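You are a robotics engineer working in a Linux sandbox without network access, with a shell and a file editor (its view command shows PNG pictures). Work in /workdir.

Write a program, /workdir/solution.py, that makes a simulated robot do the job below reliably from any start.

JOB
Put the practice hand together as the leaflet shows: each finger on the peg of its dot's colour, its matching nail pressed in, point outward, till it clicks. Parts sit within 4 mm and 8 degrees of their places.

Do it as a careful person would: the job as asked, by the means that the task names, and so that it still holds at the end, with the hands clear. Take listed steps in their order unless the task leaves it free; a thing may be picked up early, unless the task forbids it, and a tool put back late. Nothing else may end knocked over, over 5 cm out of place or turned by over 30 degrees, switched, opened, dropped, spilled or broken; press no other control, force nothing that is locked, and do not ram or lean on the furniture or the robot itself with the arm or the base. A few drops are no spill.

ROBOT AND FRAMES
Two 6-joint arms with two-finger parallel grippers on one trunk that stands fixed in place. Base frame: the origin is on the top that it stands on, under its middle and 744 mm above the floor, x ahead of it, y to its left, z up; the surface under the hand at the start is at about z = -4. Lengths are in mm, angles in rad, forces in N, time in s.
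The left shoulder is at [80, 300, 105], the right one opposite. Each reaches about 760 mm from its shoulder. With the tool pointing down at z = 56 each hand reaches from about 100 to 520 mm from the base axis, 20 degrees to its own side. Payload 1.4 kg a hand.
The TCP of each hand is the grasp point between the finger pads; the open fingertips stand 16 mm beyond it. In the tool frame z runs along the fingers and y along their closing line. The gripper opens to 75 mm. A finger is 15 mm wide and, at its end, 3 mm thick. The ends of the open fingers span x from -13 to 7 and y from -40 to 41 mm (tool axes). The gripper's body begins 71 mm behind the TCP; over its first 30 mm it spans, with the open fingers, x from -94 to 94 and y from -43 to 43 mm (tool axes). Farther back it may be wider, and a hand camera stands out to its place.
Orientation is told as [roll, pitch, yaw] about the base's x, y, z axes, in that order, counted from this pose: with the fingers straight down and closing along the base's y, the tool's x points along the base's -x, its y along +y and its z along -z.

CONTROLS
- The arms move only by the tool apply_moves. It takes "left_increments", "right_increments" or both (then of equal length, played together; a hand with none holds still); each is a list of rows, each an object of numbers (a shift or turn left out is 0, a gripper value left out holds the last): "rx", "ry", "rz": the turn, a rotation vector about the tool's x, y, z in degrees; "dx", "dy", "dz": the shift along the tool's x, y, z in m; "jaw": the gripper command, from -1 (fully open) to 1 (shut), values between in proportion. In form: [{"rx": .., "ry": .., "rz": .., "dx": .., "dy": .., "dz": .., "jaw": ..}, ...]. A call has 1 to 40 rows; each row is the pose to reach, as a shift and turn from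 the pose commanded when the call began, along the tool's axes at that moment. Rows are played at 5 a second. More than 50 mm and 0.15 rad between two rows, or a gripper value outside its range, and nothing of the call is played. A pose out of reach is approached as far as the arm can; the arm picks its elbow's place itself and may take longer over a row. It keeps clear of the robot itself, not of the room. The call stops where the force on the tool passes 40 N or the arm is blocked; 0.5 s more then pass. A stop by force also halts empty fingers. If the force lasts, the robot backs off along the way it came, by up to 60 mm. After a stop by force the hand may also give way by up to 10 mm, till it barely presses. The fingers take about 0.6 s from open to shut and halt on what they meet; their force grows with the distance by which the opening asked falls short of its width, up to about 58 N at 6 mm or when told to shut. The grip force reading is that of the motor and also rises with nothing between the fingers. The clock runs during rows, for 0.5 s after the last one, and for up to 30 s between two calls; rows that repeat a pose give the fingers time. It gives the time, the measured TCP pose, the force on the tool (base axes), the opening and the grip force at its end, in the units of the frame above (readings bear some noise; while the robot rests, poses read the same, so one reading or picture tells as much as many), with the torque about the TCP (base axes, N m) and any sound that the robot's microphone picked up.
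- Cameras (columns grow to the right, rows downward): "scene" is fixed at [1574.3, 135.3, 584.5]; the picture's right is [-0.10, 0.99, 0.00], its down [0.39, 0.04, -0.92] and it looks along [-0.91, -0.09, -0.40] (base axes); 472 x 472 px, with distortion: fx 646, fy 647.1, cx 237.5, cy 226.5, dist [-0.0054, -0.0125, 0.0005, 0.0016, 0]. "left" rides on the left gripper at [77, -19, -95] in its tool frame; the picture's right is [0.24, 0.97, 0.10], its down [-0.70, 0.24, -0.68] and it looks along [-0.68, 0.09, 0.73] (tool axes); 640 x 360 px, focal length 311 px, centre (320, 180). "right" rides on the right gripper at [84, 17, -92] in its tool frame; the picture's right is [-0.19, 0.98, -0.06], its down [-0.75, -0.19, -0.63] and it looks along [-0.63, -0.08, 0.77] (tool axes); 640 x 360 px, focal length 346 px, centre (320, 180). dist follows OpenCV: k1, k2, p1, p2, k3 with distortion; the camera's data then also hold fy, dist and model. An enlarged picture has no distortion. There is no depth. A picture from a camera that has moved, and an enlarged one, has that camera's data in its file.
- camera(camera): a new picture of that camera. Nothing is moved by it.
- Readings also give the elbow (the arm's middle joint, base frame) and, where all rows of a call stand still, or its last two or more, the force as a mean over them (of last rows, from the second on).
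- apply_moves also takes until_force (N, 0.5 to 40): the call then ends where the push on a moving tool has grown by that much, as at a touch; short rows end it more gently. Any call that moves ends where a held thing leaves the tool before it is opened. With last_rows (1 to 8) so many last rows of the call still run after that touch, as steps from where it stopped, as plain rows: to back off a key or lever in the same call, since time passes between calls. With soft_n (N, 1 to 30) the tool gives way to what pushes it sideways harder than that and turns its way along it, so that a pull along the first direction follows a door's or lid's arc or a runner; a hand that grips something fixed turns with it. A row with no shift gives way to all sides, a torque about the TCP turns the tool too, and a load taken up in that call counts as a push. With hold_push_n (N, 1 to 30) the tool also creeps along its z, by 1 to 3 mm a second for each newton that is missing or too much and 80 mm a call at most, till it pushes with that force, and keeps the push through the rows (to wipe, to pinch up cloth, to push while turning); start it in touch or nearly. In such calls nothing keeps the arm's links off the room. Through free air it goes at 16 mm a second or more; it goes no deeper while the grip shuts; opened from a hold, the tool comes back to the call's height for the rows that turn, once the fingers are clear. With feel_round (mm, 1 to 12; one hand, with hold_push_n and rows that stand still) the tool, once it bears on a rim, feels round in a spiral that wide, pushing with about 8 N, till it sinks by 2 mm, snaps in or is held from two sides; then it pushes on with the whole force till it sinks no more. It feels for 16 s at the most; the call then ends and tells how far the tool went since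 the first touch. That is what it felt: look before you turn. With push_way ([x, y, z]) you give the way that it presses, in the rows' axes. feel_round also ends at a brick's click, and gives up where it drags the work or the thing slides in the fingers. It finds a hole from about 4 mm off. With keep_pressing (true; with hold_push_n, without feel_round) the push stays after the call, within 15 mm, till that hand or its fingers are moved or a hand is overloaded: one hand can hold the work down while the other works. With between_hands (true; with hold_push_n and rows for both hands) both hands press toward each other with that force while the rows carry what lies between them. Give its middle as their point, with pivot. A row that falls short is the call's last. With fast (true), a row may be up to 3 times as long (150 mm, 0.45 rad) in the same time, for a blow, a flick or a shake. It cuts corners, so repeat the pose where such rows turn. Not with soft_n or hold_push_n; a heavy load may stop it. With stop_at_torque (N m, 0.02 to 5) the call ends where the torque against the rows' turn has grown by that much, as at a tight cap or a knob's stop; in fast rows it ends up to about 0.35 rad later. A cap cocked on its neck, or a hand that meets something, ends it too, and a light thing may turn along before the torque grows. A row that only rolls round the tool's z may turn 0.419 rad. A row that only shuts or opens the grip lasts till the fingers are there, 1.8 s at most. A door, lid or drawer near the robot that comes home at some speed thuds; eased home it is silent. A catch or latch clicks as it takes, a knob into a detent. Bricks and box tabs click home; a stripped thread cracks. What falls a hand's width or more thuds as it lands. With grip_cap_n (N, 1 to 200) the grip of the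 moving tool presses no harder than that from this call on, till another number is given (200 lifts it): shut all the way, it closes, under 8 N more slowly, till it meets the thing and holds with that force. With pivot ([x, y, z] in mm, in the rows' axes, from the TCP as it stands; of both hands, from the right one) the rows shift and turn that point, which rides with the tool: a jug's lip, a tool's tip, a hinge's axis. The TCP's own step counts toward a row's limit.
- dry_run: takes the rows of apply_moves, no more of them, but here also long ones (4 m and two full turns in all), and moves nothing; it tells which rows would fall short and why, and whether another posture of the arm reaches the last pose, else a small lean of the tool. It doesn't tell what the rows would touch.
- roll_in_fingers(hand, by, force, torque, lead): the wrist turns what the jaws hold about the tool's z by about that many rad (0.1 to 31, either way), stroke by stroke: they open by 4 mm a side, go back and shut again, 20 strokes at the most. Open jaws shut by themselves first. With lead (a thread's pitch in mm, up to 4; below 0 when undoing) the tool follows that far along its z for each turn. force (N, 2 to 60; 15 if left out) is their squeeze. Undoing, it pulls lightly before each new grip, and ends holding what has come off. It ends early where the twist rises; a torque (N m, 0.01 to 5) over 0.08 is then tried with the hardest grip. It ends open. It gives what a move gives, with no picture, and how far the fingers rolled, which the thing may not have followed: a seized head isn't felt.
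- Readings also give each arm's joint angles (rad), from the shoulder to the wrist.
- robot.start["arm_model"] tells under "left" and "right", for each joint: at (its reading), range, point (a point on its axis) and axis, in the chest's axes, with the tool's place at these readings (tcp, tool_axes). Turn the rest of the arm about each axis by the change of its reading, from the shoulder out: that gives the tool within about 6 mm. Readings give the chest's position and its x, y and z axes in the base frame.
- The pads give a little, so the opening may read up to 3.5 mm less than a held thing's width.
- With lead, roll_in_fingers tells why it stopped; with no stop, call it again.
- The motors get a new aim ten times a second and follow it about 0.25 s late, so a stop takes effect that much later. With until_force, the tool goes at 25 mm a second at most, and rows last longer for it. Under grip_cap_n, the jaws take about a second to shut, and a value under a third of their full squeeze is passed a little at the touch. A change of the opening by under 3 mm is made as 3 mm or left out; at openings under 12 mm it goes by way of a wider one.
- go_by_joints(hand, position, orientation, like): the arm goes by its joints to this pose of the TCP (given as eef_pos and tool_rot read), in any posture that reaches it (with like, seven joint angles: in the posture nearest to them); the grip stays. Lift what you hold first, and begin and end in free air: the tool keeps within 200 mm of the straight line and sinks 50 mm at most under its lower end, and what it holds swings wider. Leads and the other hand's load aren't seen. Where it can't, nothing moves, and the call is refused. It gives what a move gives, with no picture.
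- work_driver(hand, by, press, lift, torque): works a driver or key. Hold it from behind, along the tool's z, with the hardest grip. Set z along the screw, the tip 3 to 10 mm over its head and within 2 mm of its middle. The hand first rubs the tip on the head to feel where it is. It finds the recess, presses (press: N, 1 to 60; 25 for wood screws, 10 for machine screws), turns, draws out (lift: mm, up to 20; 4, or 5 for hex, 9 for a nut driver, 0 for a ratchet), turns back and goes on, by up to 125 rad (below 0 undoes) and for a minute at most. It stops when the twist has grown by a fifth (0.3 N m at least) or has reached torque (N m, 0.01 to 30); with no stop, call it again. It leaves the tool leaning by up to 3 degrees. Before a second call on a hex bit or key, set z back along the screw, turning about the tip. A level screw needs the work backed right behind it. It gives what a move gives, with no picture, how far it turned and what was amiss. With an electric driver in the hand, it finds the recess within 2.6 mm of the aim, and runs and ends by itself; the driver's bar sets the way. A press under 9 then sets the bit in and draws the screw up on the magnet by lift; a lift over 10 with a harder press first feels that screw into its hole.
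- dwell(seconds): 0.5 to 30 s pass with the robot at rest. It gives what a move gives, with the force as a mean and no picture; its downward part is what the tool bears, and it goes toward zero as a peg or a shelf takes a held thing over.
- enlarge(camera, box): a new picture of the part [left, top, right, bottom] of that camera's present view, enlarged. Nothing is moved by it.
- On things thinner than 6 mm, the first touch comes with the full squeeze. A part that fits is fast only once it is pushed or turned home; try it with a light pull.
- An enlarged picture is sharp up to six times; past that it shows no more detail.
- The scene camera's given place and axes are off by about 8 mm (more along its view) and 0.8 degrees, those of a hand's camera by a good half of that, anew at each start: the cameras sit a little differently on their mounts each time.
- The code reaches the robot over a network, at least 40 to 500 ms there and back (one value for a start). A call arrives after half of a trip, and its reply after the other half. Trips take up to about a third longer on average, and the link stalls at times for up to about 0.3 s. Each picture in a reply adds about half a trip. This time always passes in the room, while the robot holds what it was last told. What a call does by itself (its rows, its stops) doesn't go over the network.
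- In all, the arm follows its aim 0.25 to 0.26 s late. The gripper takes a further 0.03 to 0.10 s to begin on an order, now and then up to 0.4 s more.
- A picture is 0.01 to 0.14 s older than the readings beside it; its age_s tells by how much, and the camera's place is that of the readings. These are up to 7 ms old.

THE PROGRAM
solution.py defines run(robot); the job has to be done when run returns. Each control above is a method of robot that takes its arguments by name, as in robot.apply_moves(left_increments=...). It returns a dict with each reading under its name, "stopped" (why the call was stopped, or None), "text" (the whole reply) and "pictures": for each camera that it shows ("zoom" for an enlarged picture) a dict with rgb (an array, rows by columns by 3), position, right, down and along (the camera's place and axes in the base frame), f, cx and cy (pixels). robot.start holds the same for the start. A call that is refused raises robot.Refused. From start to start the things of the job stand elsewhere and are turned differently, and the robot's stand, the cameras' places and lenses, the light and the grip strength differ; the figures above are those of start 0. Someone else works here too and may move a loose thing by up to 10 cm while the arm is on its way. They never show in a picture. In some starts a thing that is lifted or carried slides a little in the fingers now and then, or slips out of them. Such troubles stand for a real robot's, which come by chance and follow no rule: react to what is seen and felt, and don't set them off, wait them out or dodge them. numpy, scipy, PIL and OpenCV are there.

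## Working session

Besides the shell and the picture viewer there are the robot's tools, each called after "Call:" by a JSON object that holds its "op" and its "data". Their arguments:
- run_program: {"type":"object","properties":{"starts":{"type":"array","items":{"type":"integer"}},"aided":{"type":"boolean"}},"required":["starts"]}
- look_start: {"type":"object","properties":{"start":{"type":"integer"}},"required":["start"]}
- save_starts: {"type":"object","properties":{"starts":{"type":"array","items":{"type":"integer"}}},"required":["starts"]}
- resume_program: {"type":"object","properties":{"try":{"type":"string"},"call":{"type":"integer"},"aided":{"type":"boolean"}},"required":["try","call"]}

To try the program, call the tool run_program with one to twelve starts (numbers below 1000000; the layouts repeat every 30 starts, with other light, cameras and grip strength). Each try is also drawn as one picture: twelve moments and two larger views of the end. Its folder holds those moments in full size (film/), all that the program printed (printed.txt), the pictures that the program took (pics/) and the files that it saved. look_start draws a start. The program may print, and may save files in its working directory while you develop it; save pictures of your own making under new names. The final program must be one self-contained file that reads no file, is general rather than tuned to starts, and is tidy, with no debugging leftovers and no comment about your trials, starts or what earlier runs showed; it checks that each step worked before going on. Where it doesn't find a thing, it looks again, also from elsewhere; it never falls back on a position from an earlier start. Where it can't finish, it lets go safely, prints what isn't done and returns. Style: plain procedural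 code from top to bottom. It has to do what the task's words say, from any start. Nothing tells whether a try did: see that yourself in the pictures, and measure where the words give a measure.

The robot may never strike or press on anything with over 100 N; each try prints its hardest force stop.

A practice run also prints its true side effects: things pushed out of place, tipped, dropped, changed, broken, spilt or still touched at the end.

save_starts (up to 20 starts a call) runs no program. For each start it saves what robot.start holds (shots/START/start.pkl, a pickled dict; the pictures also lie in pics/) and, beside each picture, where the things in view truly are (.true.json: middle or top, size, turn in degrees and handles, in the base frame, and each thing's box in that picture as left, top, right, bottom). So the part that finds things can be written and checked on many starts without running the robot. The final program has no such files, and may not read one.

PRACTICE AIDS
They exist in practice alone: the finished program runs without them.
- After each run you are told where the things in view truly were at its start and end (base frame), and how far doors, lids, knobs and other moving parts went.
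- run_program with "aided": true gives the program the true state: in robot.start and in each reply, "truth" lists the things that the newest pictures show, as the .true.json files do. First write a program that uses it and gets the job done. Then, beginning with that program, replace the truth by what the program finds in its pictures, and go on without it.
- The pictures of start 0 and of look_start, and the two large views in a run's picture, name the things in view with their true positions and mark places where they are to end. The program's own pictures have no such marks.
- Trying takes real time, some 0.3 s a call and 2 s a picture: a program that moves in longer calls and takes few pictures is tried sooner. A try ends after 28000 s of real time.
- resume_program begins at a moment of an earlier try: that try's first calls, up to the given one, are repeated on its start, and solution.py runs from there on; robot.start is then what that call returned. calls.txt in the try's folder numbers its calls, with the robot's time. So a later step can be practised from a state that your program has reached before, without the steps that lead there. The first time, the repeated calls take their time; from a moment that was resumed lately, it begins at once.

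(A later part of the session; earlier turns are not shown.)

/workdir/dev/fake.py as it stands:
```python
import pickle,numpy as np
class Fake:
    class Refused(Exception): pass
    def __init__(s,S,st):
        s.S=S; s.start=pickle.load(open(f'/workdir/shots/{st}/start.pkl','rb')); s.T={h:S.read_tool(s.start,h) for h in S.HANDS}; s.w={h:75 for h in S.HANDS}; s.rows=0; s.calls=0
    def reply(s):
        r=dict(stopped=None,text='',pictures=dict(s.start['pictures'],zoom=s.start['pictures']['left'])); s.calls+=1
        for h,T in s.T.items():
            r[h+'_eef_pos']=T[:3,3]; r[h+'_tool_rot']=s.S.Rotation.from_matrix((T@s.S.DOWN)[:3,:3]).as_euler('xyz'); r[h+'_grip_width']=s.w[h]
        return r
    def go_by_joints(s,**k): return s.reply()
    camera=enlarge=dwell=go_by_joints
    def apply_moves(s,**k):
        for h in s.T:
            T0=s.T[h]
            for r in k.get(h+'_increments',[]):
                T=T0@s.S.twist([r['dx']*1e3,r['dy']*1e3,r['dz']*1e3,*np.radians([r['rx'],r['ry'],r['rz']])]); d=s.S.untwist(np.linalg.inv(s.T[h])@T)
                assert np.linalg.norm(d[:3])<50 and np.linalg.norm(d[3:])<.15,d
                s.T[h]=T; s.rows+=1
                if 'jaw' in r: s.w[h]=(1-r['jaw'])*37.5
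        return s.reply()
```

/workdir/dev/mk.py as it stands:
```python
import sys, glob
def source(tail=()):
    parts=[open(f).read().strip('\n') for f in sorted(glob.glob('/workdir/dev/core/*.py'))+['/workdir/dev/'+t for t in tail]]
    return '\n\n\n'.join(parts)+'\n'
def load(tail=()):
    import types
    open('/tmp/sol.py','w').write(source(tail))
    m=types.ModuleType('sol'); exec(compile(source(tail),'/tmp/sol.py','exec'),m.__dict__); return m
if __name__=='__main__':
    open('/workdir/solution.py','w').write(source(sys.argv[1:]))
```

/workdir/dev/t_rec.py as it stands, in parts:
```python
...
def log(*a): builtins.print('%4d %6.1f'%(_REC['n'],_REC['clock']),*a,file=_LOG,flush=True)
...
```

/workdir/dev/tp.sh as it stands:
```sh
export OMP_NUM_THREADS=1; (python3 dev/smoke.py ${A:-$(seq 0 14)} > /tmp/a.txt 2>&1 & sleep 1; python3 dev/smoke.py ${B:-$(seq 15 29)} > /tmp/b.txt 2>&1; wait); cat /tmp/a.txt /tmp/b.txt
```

```bash
cd /workdir && cat dev/core/50_room.py dev/core/55_move.py dev/core/60_plan.py
```

```text
# ---------------------------------------------------------------- keeping clear

TALLEST = 285  # till the leaflet is found, the hands stay above this height
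GRIPPER = np.array([(x, y, -85, 16) for x in (-80, -55, -30, -5) for y in (-30, 0, 30)]
                   + [(-44, 0, -120, 38), (-44, 0, -165, 42)])  # balls: x, y, z, radius


def jaw_points(opening):
    """Points on both faces of both jaws, closest together at the tips."""
    cuts = jaw_cuts(opening)
    share = np.interp(np.linspace(0, 1, 15) ** 1.7 * 82, JAW_TIP - cuts[0, :, 0, 2], range(len(JAW)))
    low, part = share.astype(int), (share % 1)[:, None, None]
    cuts = cuts[:, low] * (1 - part) + cuts[:, low + 1] * part
    return np.linspace(cuts[:, :, ::2], cuts[:, :, 1::2], 7).reshape(-1, 3)


@functools.lru_cache(None)
def corners_of(name):
    return np.vstack([piece['corners'] for piece in SHAPES[name][1]])


@functools.lru_cache(None)
def skin_of(name):
    return np.unique(np.vstack([piece['corners'] for piece in SHAPES[name][0]]), axis=0)


def seat_pose(name):
    parent, local = seat_of(name)
    return rigid(place_of(parent) @ local)


def middle_of(name):
    return (corners_of(name).min(0) + corners_of(name).max(0)) / 2


def held_by(hand):
    return next((name for name in THINGS if THINGS[name]['parent'] == hand), None)


def hand_balls(hand, opening):
    """Balls that fill a hand, in the tool frame."""
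    points, stalk = jaw_points(opening), np.linspace(ARMS[hand]['mount'][:3, 3], (-10, 0, -135), 5)
    heels = [(-85, side * (opening / 2 + 15), -62, 20) for side in (-1, 1)]
    return np.vstack([np.c_[points, np.maximum(-0.15 * points[:, 2] - 2, 0)], np.c_[stalk, [19] * 5], heels, GRIPPER])


def present_balls(hand):
    """Balls that fill a hand as it is now, and the part that it holds."""
    name, balls = held_by(hand), hand_balls(hand, ARMS[hand]['opening'])
    if name is None:
        return balls
    skin = moved(local_pose(name), skin_of(name) * size_of(name))
    return np.vstack([balls, np.c_[skin, np.zeros(len(skin))]])


def placed(T, balls):
    return np.c_[moved(T, balls[:, :3]), balls[:, 3]]


def apart(balls, others):
    return (cdist(balls[:, :3], others[:, :3]) - balls[:, 3:] - others[:, 3]).min()


def arm_balls(hand, q, balls, first=2):
    """The balls of a hand and of its arm from a joint outward, in the world."""
    tool, points, _ = true_skeleton(hand, q)
    links = np.linspace(points[first:4], points[first + 1:5], 6)[2:].reshape(-1, 3)
    return np.vstack([placed(tool, balls), np.c_[links, [45] * len(links)]])


def surroundings(hand, without=(), parked=True):
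    """What a hand has to keep clear of: the faces of convex pieces, and the other arm's balls."""
    fixed = [block((50, 50, 0), (42, 42, 75)), block((22, 22, 0), (22, 22, 1000))]
    for arm in ARMS.values():
        foot = arm['foot'] * [1, 1, 0]
        fixed += [block((42, 105, 0), (42, 105, 30)) + foot, block((50, 50, 0), (50, 50, 150)) + foot]
    faces = [solid(corners, 'black')['faces'] for corners in fixed]
    for name in THINGS:
        if name not in without and carriers(name)[-1] not in HANDS:
            T = place_of(name)
            faces += [piece['faces'] @ np.linalg.inv(T) * np.linalg.norm(T[:3, 0]) for piece in SHAPES[name][1]]
    other, roughly = other_hand(hand), np.vstack([GRIPPER, (0, 0, -25, 50), (70, 0, -100, 45)])
    balls = arm_balls(other, ARMS[other]['rest' if parked else 'q'], roughly, 1)
    starts = np.cumsum([0] + [len(piece) for piece in faces[:-1]])
    return dict(faces=np.vstack(faces), starts=starts, balls=balls, floor=BELIEF['floor'])


def gap(room, balls):
    """The least distance from some balls to the surroundings."""
    heights = room['faces'][:, :3] @ balls[:, :3].T + room['faces'][:, 3:]
    gaps = np.vstack([np.maximum.reduceat(heights, room['starts']), balls[:, 2] - room['floor']])
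    return min((gaps - balls[:, 3]).min(), apart(room['balls'], balls) - 25)


def clearance(hand, q, room, balls):
    return gap(room, arm_balls(hand, q, balls))


def beyond_work(balls):
    """How far some balls stand out of the part of the table that the robot and the things take up."""
    taken = [arm['foot'][:2] + (x, y) for arm in ARMS.values() for x in (-40, 400) for y in (-40, 40)]
    taken += [moved(place_of(name), corners_of(name))[:, :2] for name in THINGS]
    sides = ConvexHull(np.vstack(taken)).equations
    return (balls[:, :2] @ sides[:, :2].T + sides[:, 2] + balls[:, 3:]).max()


def between(hand, a, b, length=34.0, angle=0.125):
    """Postures from a to b, so close that the tool goes no more than a length and an angle."""
    tools = [skeleton(ARMS[hand], q)[0] for q in np.linspace(a, b, 9)]
    steps = np.array([untwist(np.linalg.solve(A, B)) for A, B in zip(tools, tools[1:])])
    count = 8 * (np.linalg.norm(steps.reshape(-1, 2, 3), axis=2) / [length, angle]).max()
    return list(np.linspace(a, b, int(count) + 2)[1:])


def route(hand, goal):
    """The corners of a free way through the joints to a posture."""
    arm, room, balls = ARMS[hand], surroundings(hand, parked=False), present_balls(hand)
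    ends = [arm['q'], goal]
    tools = [true_skeleton(hand, q)[0] for q in ends]
    gaps = [clearance(hand, q, room, balls) for q in ends]
    ways = [[]]
    for lift in (25, 60, 110):
        over = [reach(hand, at(z=lift) @ tool) for tool in tools]
        ways += [way for way in (over[:1], over[1:], over) if all(q is not None for q in way)]
    for lift in (0.2, 0.45, 0.8):
        over = [np.maximum(q - [0, lift, 0, 0, 0, 0], arm['range'][:, 0] + 0.05) for q in ends]
        ways += [over[:1], over[1:], over]
    ways += [[np.r_[q[0], arm['rest'][1:4], q[4:]] for q in ends], [arm['rest']]]
    for spread in np.linspace(0.15, 0.7, 150):
        near = np.linspace(*ends, 5)[[1, 3]] + CHANCE.normal(0, spread, (2, 6))
        ways.append(list(np.clip(near, arm['range'][:, 0] + 0.05, arm['range'][:, 1] - 0.05)))
    for wanted in (20, 8):
        for way in ways:
            corners = [ends[0]] + way + [goal]
            steps = (q for a, b in zip(corners, corners[1:]) for q in between(hand, a, b, 14, 0.1))
            if all(clearance(hand, q, room, balls) >= min(wanted, *(
                    g - 1 + 1.5 * wanted * abs(q - end).max() for g, end in zip(gaps, ends))) for q in steps):
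                return corners[1:]
    raise RuntimeError('no free way for the %s hand' % hand)


def vantage(hand, target, distance):
    """A new posture from which the hand's camera looks down at a place as well as it can."""
    arm, room, balls = ARMS[hand], surroundings(hand), present_balls(hand)
    here, (low, high) = (place_of(hand) @ arm['mount'])[:3, 3], (arm['range'] + [0.08, -0.08]).T
    best, least = arm['q'], np.inf
    for spread in np.r_[np.zeros(800), np.geomspace(0.5, 0.02, 1500)]:
        q = np.clip(CHANCE.normal(best, spread), low, high) if spread else CHANCE.uniform(low, high)
        camera = skeleton(arm, q)[0] @ arm['mount']
        sight = target - camera[:3, 3]
        cost = (8 * (1 - unit(sight) @ camera[:3, :3] @ [0, -0.14, 0.99]) + 2 * unit(sight)[2]
                + 5 * np.log(np.linalg.norm(sight) / distance) ** 2 + 0.05 * abs(q - arm['q']).max()
                + 0.1 * q[4] ** 2 + (np.linalg.norm(camera[:3, 3] - here) < 0.25 * distance))
        if cost < least:
            body, line = arm_balls(hand, q, balls), np.c_[np.linspace(camera[:3, 3], target, 20), np.zeros(20)]
            cost += not BELIEF['floor'] and gap(room, line[:14]) < 5
            if cost < least and gap(room, body) > 25 and beyond_work(body) < 100:
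                best, least = q, cost
    return best
# ---------------------------------------------------------------- moving

STIFFNESS = np.array([80.0, 80, 80, 10, 10, 10])  # N m per rad of each joint
LAG = np.array([0, 0.004, 0.005, -0.0055, 0, 0])  # rad by which each joint mostly rests short
EMPTY = 1.0  # shut jaws that read less hold nothing


def listen(reply):
    SOUNDS.extend(re.findall('snap|pop', str(reply.get('heard'))))
    return reply


def note(reply):
    for hand, arm in ARMS.items():
        arm.update(q=posture(arm, read_tool(reply, hand), stretch=True), opening=reply[hand + '_grip_width'])
    return listen(reply)


def take_command(robot, hand):
    """Make the arm's present pose its command, from which the next rows count."""
    arm = ARMS[hand]
    arm.update(command=arm['q'], halted=False)
    tool = skeleton(arm, arm['q'])[0] @ DOWN
    note(robot.go_by_joints(hand=hand, position=tool[:3, 3].tolist(),
                            orientation=Rotation.from_matrix(tool[:3, :3]).as_euler('xyz').tolist()))


def play(robot, hand, postures, opening=None, **options):
    """Command one posture after the other, and the jaws' opening. Gives the last reply."""
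    arm = ARMS[hand]
    for first in range(0, len(postures), 24):
        back, rows = np.linalg.inv(skeleton(arm, arm['command'])[0]), []
        for q in postures[first:first + 24]:
            d = untwist(back @ skeleton(arm, q)[0])
            rows.append(dict(zip(('dx', 'dy', 'dz', 'rx', 'ry', 'rz'), np.r_[d[:3] / 1000, np.degrees(d[3:])].tolist())))
            if opening is not None:
                rows[-1]['jaw'] = float(1 - 2 * opening / 75)
        reply = note(robot.apply_moves(**{hand + '_increments': rows}, **options))
        arm['command'] = q
        if reply['stopped'] or 'out of reach' in reply['text']:
            arm.update(command=arm['q'], halted=True)
            raise RuntimeError('the %s arm stopped: %s' % (hand, reply['stopped'] or 'out of reach'))
    return reply


def go(robot, hand, goal):
    """Go to a posture by a free way."""
    postures = [ARMS[hand]['command']]
    for corner in route(hand, goal):
        postures += between(hand, postures[-1], corner) + [corner]
    play(robot, hand, postures[1:])


def park(robot, hand):
    if abs(ARMS[hand]['q'] - ARMS[hand]['rest']).max() > 0.1:
        go(robot, hand, ARMS[hand]['rest'])


def travel(robot, hand, goal):
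    park(robot, other_hand(hand))
    go(robot, hand, goal)


def set_jaws(robot, hand, opening, **options):
    return play(robot, hand, [ARMS[hand]['command']] * 2, opening, **options)


def wake(robot):
    """Read the arms' geometry and raise them, each in its own upright plane."""
    begin_belief()
    for hand, outward in zip(HANDS, (0.2, -0.2)):
        rest = np.array([outward, -0.25, 0.95, 1.55, 0, 0])
        ARMS[hand] = dict(describe_arm(robot.start, hand), rest=rest, lag=LAG, way_out=None)
    note(robot.start)
    for hand, arm in ARMS.items():
        take_command(robot, hand)
        for opening in (45, 18):
            measure(take_view(robot, hand), [hand], 8)
            set_jaws(robot, hand, opening)
        view = take_view(robot, hand)
        enlarge_on(robot, view, [place_of(hand)[:3, 3]], 30)
        measure(view, [hand], 4)
        high = np.r_[arm['q'][0], arm['rest'][1:]]
        play(robot, hand, between(hand, arm['command'], high) + between(hand, high, arm['rest']))
# ---------------------------------------------------------------- choosing grips
# A grip is the tool's pose on a part; a hold is a hand with a grip.

HOVER = 40  # mm above a part or its seat, from where a hand looks and goes straight down
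STAND_OFF = 100  # mm from a part in the other hand, from where a hand goes straight in
PITCHES = np.r_[np.arange(-5, 6) * 0.14, np.outer((-1, 1), (0.77, 0.83, 0.87, 0.91, 0.95)).ravel()]


def span(name, grip):
    """How wide a part is between the jaws of a grip."""
    colour, sort = name.split()
    box = np.array((2 * FINGER[colour][1], 33, FINGER_TOP) if sort == 'finger' else (2 * NAIL[colour], 20, 14.6))
    x, y, z = size_of(name) * box * grip[:3, 1]
    return min((np.hypot(x, z) + abs(y)) / (1.001 - grip[1, 1] ** 2), 67)


def grip_cost(name, grip):
    """How badly a grip serves: it should be square to the part, from above, and near a finger's socket."""
    roll = abs(np.arctan2(grip[0, 2], -grip[2, 2]))
    askew = abs(roll - np.round(roll / (np.pi / 2)) * np.pi / 2) + 1.2 * abs(grip[1, 1])
    off = (moved(grip, (0, 0, 11))[1] + (15 if name.endswith('finger') else 2.5)) / 10
    return 4 * np.arcsin(grip[1, 2]) ** 2 + 4 * askew + 3 * (roll > np.pi / 4) + min(off ** 2, 3)


def grips(name, up=UP):
    """Ways to hold a part whose axes have this way up, roughly the best first: their cost, and the grip."""
    colour, sort = name.split()
    size, face = size_of(name), turn(1, np.round(np.arctan2(up[0], up[2] + 0.2) / (np.pi / 2)) * np.pi / 2)
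    if sort == 'finger':
        places = [(-14, 10.5), (-22, 10), (3, 10.5), (8, 10.5), (28 - FINGER[colour][0], 7)]
        skews, sides, sole = np.arange(-3, 4) * 0.26, np.arange(-3, 4) * 0.18, 3.0
    else:
        places, skews, sides, sole = [(-2.5, 7.3), (-15.5, 6.8)], (-0.3, 0, 0.3), np.arange(-4, 5) * 0.18, 0.6
    tools, floor = np.eye(4)[None], (skin_of(name) @ up).min() * size + sole
    for choices in ([at(0, y * size, z * size) @ face for y, z in places], [turn(2, angle) for angle in skews],
                    [turn(1, angle) for angle in sides], [turn(0, angle) for angle in PITCHES],
                    [at(yaw=way * np.pi / 2) @ DOWN @ at(z=-JAW_TIP) for way in (-1, 1)]):
        tools = (tools[:, None] @ np.array(choices)).reshape(-1, 4, 4)
    for tool in sorted(tools, key=lambda tool: grip_cost(name, tool)):
        shut, wide = (moved(tool, jaw_cuts(opening)[:, 0]) for opening in (15, span(name, tool) + 8))
        bite = ((moved(tool, (0, 0, JAW_TIP)) - shut) @ face[:3, 2]).max(1).min()
        wanted = 7.5 if sort == 'finger' else 4 if abs(face[0, 2]) > 0.5 else max(0.8 + 3 * abs(tool[1, 2]), 1.2)
        sink, fall = -tool[:3, 2] @ face[:3, 2], max(-tool[:3, 2] @ up, 0.1)
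        depth = min((wanted - bite) / sink, ((wide @ up).min() - floor) / fall, 6)
        if fall > 0.4 and bite + depth * sink > (-3.5 if sort == 'finger' else -0.6):
            yield grip_cost(name, tool), tool @ at(z=depth)


def tries(tool):
    """How often a hand has gone for this pose before."""
    return sum((abs(tool - other) < [.05, .05, .05, 3]).all() for other in TRIED)


def trouble(hand, tool, room, opening, spare):
    """How awkward it is to come straight down to a pose: 0 if not at all, inf if it cannot be done."""
    q = reach(hand, tool, 0.06)
    high = None if q is None else reach(hand, at(z=HOVER) @ tool, 0.06)
    if high is None:
        return np.inf
    balls = hand_balls(hand, opening)
    free = min(clearance(hand, q, room, balls), clearance(hand, high, room, balls) - 3)
    slack = abs(q[:, None] - ARMS[hand]['range']).min()
    return np.inf if free < -1 else max(spare - free, 0) + 3 * max(-free, 0) + 4 * max(0.2 - slack, 0) + tries(tool) / 2


def seating(name, hand, grip, room):
    """How awkward it is to seat a part with a hold."""
    cost = grip_cost(name, grip)
    return cost + trouble(hand, seat_pose(name) @ grip, room, span(name, grip) + 2, 0.5) if cost < 2.6 else np.inf


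def seatings(name):
    """The three best holds for seating a part, and the cost above which it pays to change to them."""
    rooms, best = {hand: surroundings(hand, riders(name)) for hand in HANDS}, [(np.inf,)] * 3
    for cost, grip in grips(name):
        if cost > min(best[-1][0], 2.6):
            break
        best += [(seating(name, hand, grip, rooms[hand]), hand, grip) for hand in HANDS]
        best = sorted(best, key=lambda option: option[0])[:3]
    if best[0][0] == np.inf:
        raise RuntimeError("no hand can reach the %s's seat" % name)
    return [option[1:] for option in best if option[0] < np.inf], best[0][0] + (1 if name.endswith('finger') else 2)


def catches(name):
    """The grips by which a hand takes a part from the other: from above, or a pinch of a nail's point."""
    square = [grip for cost, grip in itertools.takewhile(lambda option: option[0] < 3.4, grips(name))
              if abs(grip[0, 1]) > 0.999 and abs(grip[1, 2]) < 0.45 and (cost < 1 or name.endswith('finger'))]
    point = at(0, -12 * size_of(name), 6.8 * size_of(name)) @ turn(0, np.pi / 2)
    return square + [point @ DOWN @ at(z=-JAW_TIP, yaw=yaw) for yaw in (0, np.pi) if name.endswith('nail')]


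def side_by_side(name, hand, grip, catch):
    """Is there room on a part for one hand with a grip and the other with a catch?"""
    hands = ((hand, grip), (other_hand(hand), catch))
    return apart(*(placed(tool, np.vstack([hand_balls(owner, span(name, tool) + more) for more in (-4, 2, 8)]))
                   for owner, tool in hands)) > 2.5


def best_pick(name):
    """The hold by which to pick a part up, with a view to what has to follow."""
    here, detour, offers = rigid(place_of(name)), seatings(name)[1], catches(name)
    without = riders(name) + ['holder'] * (THINGS[name]['parent'] == 'holder')
    rooms, best, least = {hand: surroundings(hand, without) for hand in HANDS}, None, np.inf
    for cost, grip in grips(name, here[2, :3]):
        if cost + min(cost, detour) > least or best and cost > best[0] + 1.5:
            break
        for hand in HANDS:
            total = cost + trouble(hand, here @ grip, rooms[hand], span(name, grip) + 8, 2.5)
            if total < least:
                total += min(seating(name, hand, grip, rooms[hand]), detour)
            if total < least and (here[2, 2] > 0.9 or any(side_by_side(name, hand, grip, catch) for catch in offers)):
                best, least = (cost, hand, grip), total
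    if best is None:
        miss(name, 'no hand can take the %s')
    return best[1:]


def free_spot(name, lie, holds):
    """A pose for a part on the bare table between the things that suits all these holds, or None."""
    rooms = {hand: surroundings(hand) for hand in HANDS}
    taken = [arm['foot'][:2] for arm in ARMS.values()] + BELIEF['table']
    sides, things = ConvexHull(taken).equations, dict(rooms[holds[0][0]], floor=-np.inf)
    spots = CHANCE.uniform(np.min(taken, axis=0), np.max(taken, axis=0), (1500, 2))
    spots = spots[(spots @ sides[:, :2].T + sides[:, 2]).max(1) < -40]
    cost = sum((np.linalg.norm(spots - ARMS[hand]['foot'][:2], axis=1) - 340) ** 2 / 100 for hand, _ in holds)
    cost += 0.1 * np.linalg.norm(spots - place_of(name)[:2, 3], axis=1)
    corners = np.c_[corners_of(name), np.zeros(len(corners_of(name)))]
    poses = (at(x, y, 0, CHANCE.uniform(-np.pi, np.pi)) @ lie for x, y in spots[np.argsort(cost)])
    for T in itertools.islice((T for T in poses if gap(things, placed(T, corners)) > 35), 150):
        if all(trouble(hand, T @ grip, rooms[hand], span(name, grip) + 8, 0.3) < 0.2 for hand, grip in holds):
            return T
    return None


def meeting(name, hand, grip, catch):
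    """A pose for a part in the air in which one hand can give it to the other, or None."""
    holds = [(hand, grip), (other_hand(hand), catch)]
    holds += [(owner, tool @ at(z=-STAND_OFF)) for owner, tool in holds]
    rooms, best, least = {owner: surroundings(owner) for owner in HANDS}, None, np.inf
    for rotation in Rotation.from_quat(CHANCE.normal(size=(30000, 4))).as_matrix():
        T = pose(rotation, CHANCE.uniform((150, -150, 70), (480, 150, 280)))
        if T[2, 3] < least and all(within_range(ARMS[owner], posture(ARMS[owner], T @ tool), 0.25)
                                   for owner, tool in holds):
            bodies = [arm_balls(owner, posture(ARMS[owner], T @ tool), hand_balls(owner, 30)) for owner, tool in holds]
            if (all(gap(rooms[owner], body) > 35 and beyond_work(body) < 100 for (owner, _), body in zip(holds, bodies))
                    and gap(rooms[hand], np.array([[*T[:3, 3], 0]])) > np.ptp(corners_of(name)) + 20
                    and apart(*(body[body[:, 3] > 15] for body in bodies[:2])) > 20):
                best, least = T, T[2, 3]
    return best
```

```bash
cd /workdir && cat dev/smoke.py dev/t_dev.py dev/t_rec.py dev/sum.sh; tail -n 30 /tmp/smoke/1/log.txt | cut -c1-200
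```

```text
# whole run on a fake robot: perfect joints, vision stubbed. TUMBLE=1 lays the parts out in odd lies
import mk,gt,time,sys,os,numpy as np
from fake import Fake
for st in map(int,sys.argv[1:]):
    os.makedirs(f'/tmp/smoke/{st}',exist_ok=True); os.chdir(f'/tmp/smoke/{st}')
    S=mk.load(['t_rec.py','t_dev.py']); F=Fake(S,st); t=time.time(); S._REC['limit']=3000
    def wake(robot):
        gt.setup(S,st)
        for h,a in S.ARMS.items(): F.T[h]=S.skeleton(a,a['q'])[0]; F.w[h]=18; a['lag']=S.LAG*0
        S.MISSING.clear(); S.LAG=S.LAG*0
        for k,n in enumerate(S.PARTS):
            if n not in S.THINGS: S.put(n,*S.seat_of(n),[0]*6)
            elif os.environ.get('TUMBLE'):
                L=S.lies(n,None); T=S.rigid(S.place_of(n))
                if 'nail' in n: T=S.free_spot(n,np.eye(4),[(S.HANDS[k%2],next(S.grips(n))[1])])
                S.put(n,None,T@L[1+k%(len(L)-1)],[0]*6)
    S.wake=wake; S.survey=lambda r:None
    S._measure=lambda v,names,*a,**k:list(names)
    S._find=lambda v,n,*a,**k:n in S.THINGS
    S._choose=lambda *a:True; S.sharpen=lambda v:v
    S.overview=lambda r,h:S.take_view(r,h)
    S._snap=lambda *a:None
    sj=S.set_jaws
    S.set_jaws=lambda r,h,o,**k:sj(r,h,o or 13,**k)
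    pr=S._press
    def press(r,h,g,p,f):
        z=pr(r,h,g,p,f)
        if f==18: S.SOUNDS.append('snap')
        if f<=3: pr(r,h,g,p,0)
        return 0
    S._press=press; S.PATIENCE=14
    S._print=lambda *a:None
    S.run(F)
    L=open('log.txt').read().split('\n'); o={}
    for w in [l.split() for l in L if 'STEP' in l and 'inspect' not in l]:
        k=w[4][0]+w[5][0]; o[k]=o.get(k,'')+{'pick':w[6][0].upper(),'hand_over':'h','look_for':'?','push_home':'v'}.get(w[3],'')
    print(st,' '.join('%-3s'%v for v in o.values()),F.calls,'%.0fs'%(time.time()-t),list(dict.fromkeys(l[18:70] for l in L if 'PRINT' in l and 'together' not in l)),flush=True)
    if any('CRASH' in l for l in L): print('\n'.join(L[-14:]))
_close_in,_press,_run,_print,_choose=close_in,press,run,print,choose
def print(*a): log('PRINT',*a)
def err(hand,goal,h=0):
    T=place_of(hand); return (moved(T,(0,0,14))-moved(goal,(0,0,14))-h).round(1),d6(np.linalg.inv(goal)@T)[3:].round(1)
def close_in(robot,hand,goal,heights,*w):
    n=_REC['n']; a=ARMS[hand]; h=heights[-1]
    try: _close_in(robot,hand,goal,heights,*w)
    finally: log('  lower %.1f'%h,'+%d'%(_REC['n']-n-len(heights)),*err(hand,goal,h*unit(a['way_out'])),'lag',((a['command']-a['q'])*1000).round())
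def press(robot,hand,goal,place,force):
    z=_press(robot,hand,goal,place,force); r=_REC['calls'][-1][3]; n=held_by(hand)
    log('  press',force,'%.1f'%z,*err(hand,goal),'F',r.get(hand+'_wrist_force'),r[hand+'_grip_width'],r.get('heard') or '','rel',d6(np.linalg.inv(seat_pose(n))@rigid(place_of(n))).round(1) if n else ''); return z
def _g(g): return '%s p%d r%d k%d %s'%(moved(g,(0,0,JAW_TIP)).round(1),np.degrees(np.arcsin(np.clip(g[1,2],-1,1))),np.degrees(np.arctan2(g[0,2],-g[2,2])),np.degrees(g[1,1]),'rt'[int(g[1,0]<0)])
def choose(v,name,*a):
    if held_by(v['hand'])!=name: return _choose(v,name,*a)
    _snap('choose',v,name); r=_choose(v,name,*a); log('  choose',name,r,_g(grip_on(name))); return r
def _wrap(k,show):
    f=globals()[k]
    def g(robot,*a):
        _REC['snaps'].append(dict(n=_REC['n'],kind='plan',args=(k,)+a,state=pickle.dumps((ARMS,THINGS,BELIEF,MISSING,DONE))))
        log('STEP',k,*show(*a)); return f(robot,*a)
    globals()[k]=g
_wrap('pick',lambda n,h,g:(n,h,_g(g),THINGS[n]['parent']))
_wrap('insert',lambda n,h:(n,h,_g(grip_on(n))))
_wrap('push_home',lambda n,h,g:(n,h,seat_error(n)))
_wrap('set_down',lambda n,h,s:(n,h,_g(grip_on(n)),d6(s).round()))
_wrap('hand_over',lambda n,h,c,s:(n,h,_g(grip_on(n)),'->',_g(c),s[:3,3].round()))
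_wrap('look_for',lambda n:(n,MISSING[n]))
_wrap('inspect',lambda:())
_confirm=confirm
def confirm(robot,hand,name):
    _confirm(robot,hand,name); log('SEATED',name,d6(np.linalg.inv(seat_of(name)[1])@local_pose(name)).round(1),clicks())
def run(robot):
    t=time.time()
    try: _run(_Rec(robot))
    except Exception: log('CRASH',traceback.format_exc()); _print('CRASH')
    log('END %.0f s'%(time.time()-t)); _print(len(DONE),'done',_REC['n'],'calls %.0f s'%(time.time()-t)); _save()
import pickle, time, traceback
_REC=dict(n=0,truth={},calls=[],snaps=[],clock=0)
_LOG=open('log.txt','w')
np.set_printoptions(precision=2,suppress=True,linewidth=220)
import builtins
def log(*a): builtins.print('%4d %6.1f'%(_REC['n'],_REC['clock']),*a,file=_LOG,flush=True)
class _Rec:
    def __init__(s,r):
        s.r=r; s.start=r.start; s.Refused=r.Refused
        for t in r.start.get('truth',[]): _REC['truth'][t['name']]=dict(t,n=0)
    def __getattr__(s,k):
        def call(**kw):
            if _REC['n']>_REC.get('limit',1000): raise KeyError('dev limit')
            _REC['n']+=1; r=getattr(s.r,k)(**kw); _REC['clock']=r.get('clock',_REC['clock'])
            for t in r.get('truth') or []: _REC['truth'][t['name']]=dict(t,n=_REC['n'])
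            for c,p in r.get('pictures',{}).items(): p['file']='%03d_%s.png'%(_REC['n'],c)
            _REC['calls'].append((_REC['n'],k,kw,{a:b for a,b in r.items() if a!='pictures'}))
            extra=[l for l in r['text'].split('\n') if k in('apply_moves','dwell','go_by_joints') and l.strip() and not l.startswith(('left','right','clock','chest','head'))]
            if extra or r['stopped']: log('TEXT',extra,r['stopped'])
            return r
        return call
_develop,_sharpen,_measure,_find,_fit,_play=develop,sharpen,measure,find,fit,play
def develop(p): return dict(_develop(p),file=p.get('file'))
def _strip(ps): return [{k:v for k,v in p.items() if k!='rgb'} for p in ps]
def sharpen(v): v['tiles']=_strip(v['pictures']); return _sharpen(v)
def _snap(kind,v,args):
    _REC['snaps'].append(dict(n=_REC['n'],kind=kind,args=args,truth=dict(_REC['truth']),state=pickle.dumps((ARMS,THINGS,BELIEF,MISSING,DONE)),
        view=dict(hand=v['hand'],pictures=v.get('tiles') or _strip(v['pictures']),big='tiles' in v)))
def d6(T): return untwist(T)*[1,1,1,57.3,57.3,57.3]
def fit(*a,**k):
    r=_fit(*a,**k); _REC['sh']={**_REC.get('sh',{}),**r[2]}; return r
def _sh(): return ' '.join('%s:%d'%(n[:2]+n.split()[-1][0],100*s) for n,s in _REC['sh'].items())
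def measure(v,names,*a,**k):
    _snap('measure',v,(list(names),a,k)); _REC['sh']={}; n=list(names)[0]; C=camera_pose(v); P=local_pose(n) if n in THINGS else None
    r=_measure(v,names,*a,**k)
    if 'tiles' not in v or _REC['sh']: log('  measure',v['hand'][0],_sh(),'' if n in r else 'NOT '+n,'cam',d6(np.linalg.inv(C)@camera_pose(v))[:3].round(1),'' if P is None else d6(np.linalg.inv(P)@local_pose(n)).round(1))
    return r
def find(v,name,*a,**k):
    _snap('find',v,name); _REC['sh']={}; r=_find(v,name,*a,**k)
    if r or _REC['sh']: log('  find',v['hand'][0],name,r,_sh(),(THINGS[name]['parent'],d6(rigid(place_of(name))).round()) if r else '')
    return r
def play(robot,hand,postures,*a,**k):
    try: return _play(robot,hand,postures,*a,**k)
    finally:
        if _REC['calls']: _REC['calls'][-1][3].update(hand=hand,cmd=postures[-1],q=ARMS[hand]['q'],tool=place_of(hand))
def _save():
    pickle.dump({k:_REC[k] for k in('calls','snaps')},open('trace.pkl','wb'))
for d in "$@"; do echo "== $d"; grep -E "PLAN|PRINT|SEATED|TEXT|CRASH|NOT" runs/$d/log.txt | grep -v -E "PLAN.*(left left|right right)|heard: snap'" | sed -E "s/ +/ /g; s/grip \[[^]]*\]//; s/\[('snap',? ?)*\]$//" | grep -v -E "PLAN|SEATED" | sed -E "s, cam .*,," | cut -c1-${W:-130} | head -${N:-22}; done
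 820    0.0   press 18 0.0 [-31.2  18.9 -45.2] [ 7.5 -7.8  0.6] F None 2.9999999999999987  rel 
 822    0.0   press 3 0.0 [-0.  0. -0.] [ 0. -0.  0.] F None 2.9999999999999987  rel 
 826    0.0   measure l   cam [ 0. -0.  0.] [0. 0. 0. 0. 0. 0.]
 826    0.0 SEATED yellow nail [0. 0. 0. 0. 0. 0.] 13
 826    0.0 STEP push_home purple nail right [0. 0. 0. 0. 0. 0.]
 833    0.0   measure r   cam [0. 0. 0.] [0. 0. 0. 0. 0. 0.]
 837    0.0   lower 3.0 +0 [-0. -0. -0.] [-0.  0. -0.] lag [-0.  0. -0. -0.  0. -0.]
 839    0.0   press 0 0.0 [-0. -0. -0.] [-0.  0. -0.] F None 2.9999999999999987  rel 
 840    0.0   press 4 0.0 [ -5.9  -2.1 -13.9] [-1.8 -1.4 -0.2] F None 2.9999999999999987  rel 
 841    0.0   press 11 0.0 [-16.8  -6.7 -37.5] [-5.1 -3.8 -0.5] F None 2.9999999999999987  rel 
 842    0.0   press 18 0.0 [-28.2 -12.5 -60. ] [-8.3 -6.2 -0.6] F None 2.9999999999999987  rel 
 844    0.0   press 3 0.0 [-0. -0. -0.] [-0.  0. -0.] F None 2.9999999999999987  rel 
 848    0.0   measure r   cam [0. 0. 0.] [0. 0. 0. 0. 0. 0.]
 848    0.0 SEATED purple nail [0. 0. 0. 0. 0. 0.] 14
 848    0.0 STEP push_home red nail left [0. 0. 0. 0. 0. 0.]
 854    0.0   measure l   cam [0. 0. 0.] [0. 0. 0. 0. 0. 0.]
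 858    0.0   lower 3.0 +0 [-0.  0. -0.] [-0. -0.  0.] lag [ 0. -0. -0.  0. -0. -0.]
 860    0.0   press 0 0.0 [-0.  0. -0.] [-0. -0.  0.] F None 2.9999999999999987  rel 
 861    0.0   press 4 0.0 [ -2.4   4.8 -12.1] [-1.8 -0.7  0.3] F None 2.9999999999999987  rel 
 862    0.0   press 11 0.0 [ -7.2  13.9 -32.7] [-5.  -2.   0.8] F None 2.9999999999999987  rel 
 863    0.0   press 18 0.0 [-12.6  23.8 -52.5] [-8.1 -3.2  1.3] F None 2.9999999999999987  rel 
 865    0.0   press 3 0.0 [-0.  0. -0.] [-0. -0.  0.] F None 2.9999999999999987  rel 
 869    0.0   measure l   cam [ 0. -0.  0.] [0. 0. 0. 0. 0. 0.]
 869    0.0 SEATED red nail [0. 0. 0. 0. 0. 0.] 15
 869    0.0 STEP inspect
 872    0.0   find l board True  (None, array([323.,  25.,   0.,  -0.,  -0., -92.]))
 874    0.0   find l board True  (None, array([323.,  25.,   0.,  -0.,  -0., -92.]))
 876    0.0   find l board True  (None, array([323.,  25.,   0.,  -0.,  -0., -92.]))
 877    0.0 PRINT Not done: teal finger, blue finger, yellow finger, purple finger, red finger, teal nail, blue nail, yellow nail, purple nail, red nail
 877    0.0 END 27 s
```

```bash
cd /workdir && sed -i 's/    S._snap=lambda \*a:None/    S._snap=lambda *a:None; S.doubt_of=lambda *a:2/' dev/smoke.py && nproc && time bash dev/tp.sh
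```

```text
2
0 RL  R   RL  RL  RL  R   R   RL  RL  RL  611 17s []
1 LL  L   L   L   LL  R   R   R   R   R   462 9s []
2 L   L   LL  LL  LR  R   R   R   R   R   489 10s []
3 LR  RR  LR  RR  R   R   RR  R   L   R   552 14s []
4 L   LL  L   LR  LL  R   R   R   R   R   491 12s []
5 L   R   LR  LR  R   R   R   R   R   R   460 10s []
6 LL  L   L   L   LR  R   R   R   R   R   458 10s []
7 L   L   L   L   L   R   RR  RL  R   RR  496 10s []
8 RR  L   LL  L   R   R   R   R   R   R   461 11s []
9 R   LL  L   L   R   R   R   R   R   R   433 8s []
10 R   R   RL  LR  R   RR  RR  RL  RR  RR  605 14s []
11 LL  LL  LL  LL  R   R   R   R   R   R   517 13s []
12 LR  R   R   R   LR  R   R   R   R   R   462 11s []
13 R   L   LR  R   LR  R   R   R   R   R   461 10s []
14 LL  R   L   L   L   R   R   R   R   R   434 9s []
15 L   LL  L   LR  L   R   R   R   R   R   463 10s []
16 LR  L   L   LR  RR  RR  RR  RL  RR  RR  637 12s []
17 L   LL  L   L   L   R   R   R   R   R   429 8s []
18 LL  L   R   v   LR  R   R   R   R   R   445 10s []
19 L   LL  L   LR  LL  RL  RL  RL  R   L   592 16s []
20 L   L   L   L   L   R   R   R   R   R   401 9s []
21 LR  L   LR  L   L   R   R   R   R   R   463 11s []
22 R   LL  L   L   LR  R   R   R   R   R   462 10s []
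23 L   L   L   RL  RL  L   R   R   L   L   470 13s []
24 L   L   R   R   LR  R   R   R   R   R   433 8s []
25 L   R   L   L   R   R   R   R   R   R   404 7s []
26 R   L   LL  LL  L   L   R   R   L   R   466 10s []
27 LLR RR  R   LR  R   L   R   R   R   R   519 15s []
28 L   L   L   LL  L   L   L   R   L   L   432 10s []
29 L   L   L   L   LL  R   R   R   R   R   431 9s []
real	2m48.702s
user	5m16.717s
sys	0m9.813s
```

```bash
cd /workdir && cat > dev/sum.sh <<'E'
for d in "$@"; do echo "== $d $(grep STEP runs/$d/log.txt | awk '{k=substr($5,1,1) substr($6,1,1); s=($4=="pick")?toupper(substr($7,1,1)):($4=="hand_over")?"h":($4=="look_for")?"?":($4=="push_home")?"v":($4=="set_down")?"_":($4=="insert")?"i":"I"; if(k!=p && $4!="look_for"){printf " %s:",k;p=k}; printf "%s",s}')"; grep -E "PRINT|TEXT|CRASH|NOT" runs/$d/log.txt | grep -v -E "heard: snap'|is together" | sed -E "s/ +/ /g; s, cam .*,," | cut -c1-${W:-130} | head -${N:-12}; done
E
sed -i "s/_REC.get('limit',1000)/_REC.get('limit',1400)/" dev/t_rec.py
time A="1 4 9 17" B="22 7 28 10" TUMBLE=1 bash dev/tp.sh; python3 dev/mk.py t_rec.py t_dev.py; wc solution.py
```

```text
1 LLhL LLLLLLL 321 115s ['Not done: blue finger, yellow finger, purple finger,']
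4 LhL LLLLLLL 289 105s ['Not done: blue finger, yellow finger, purple finger,']
9 R   29 52s ['there is no room to set the teal finger down', 'Not done: teal finger, blue finger, yellow finger, p']
17 LhL LLLLLLL 289 108s ['Not done: blue finger, yellow finger, purple finger,']
22 LRRhL LLRLRLR 351 124s ['Not done: blue finger, yellow finger, purple finger,']
7 LLLhL LLLLLLL 349 137s ['Not done: blue finger, yellow finger, purple finger,']
28  0 0s []
   0    0.0 CRASH Traceback (most recent call last):
  File "/tmp/sol.py", line 1712, in run
    try: _run(_Rec(robot))
         ~~~~^^^^^^^^^^^^^
  File "/tmp/sol.py", line 1617, in run
    wake(robot)
    ~~~~^^^^^^^
  File "/workdir/dev/smoke.py", line 16, in wake
    S.put(n,None,T@L[1+k%(len(L)-1)],[0]*6)
                 ~^~~~~~~~~~~~~~~~~~
ValueError: matmul: Input operand 0 does not have enough dimensions (has 0, gufunc core with signature (n?,k),(k,m?)->(n?,m?) requires 1)

   0    0.0 END 0 s

10 RhR LRLLLLL 294 107s ['Not done: blue finger, yellow finger, purple finger,']
 1714 10788 84206 solution.py
real	6m20.741s
user	11m58.128s
sys	0m12.510s
```

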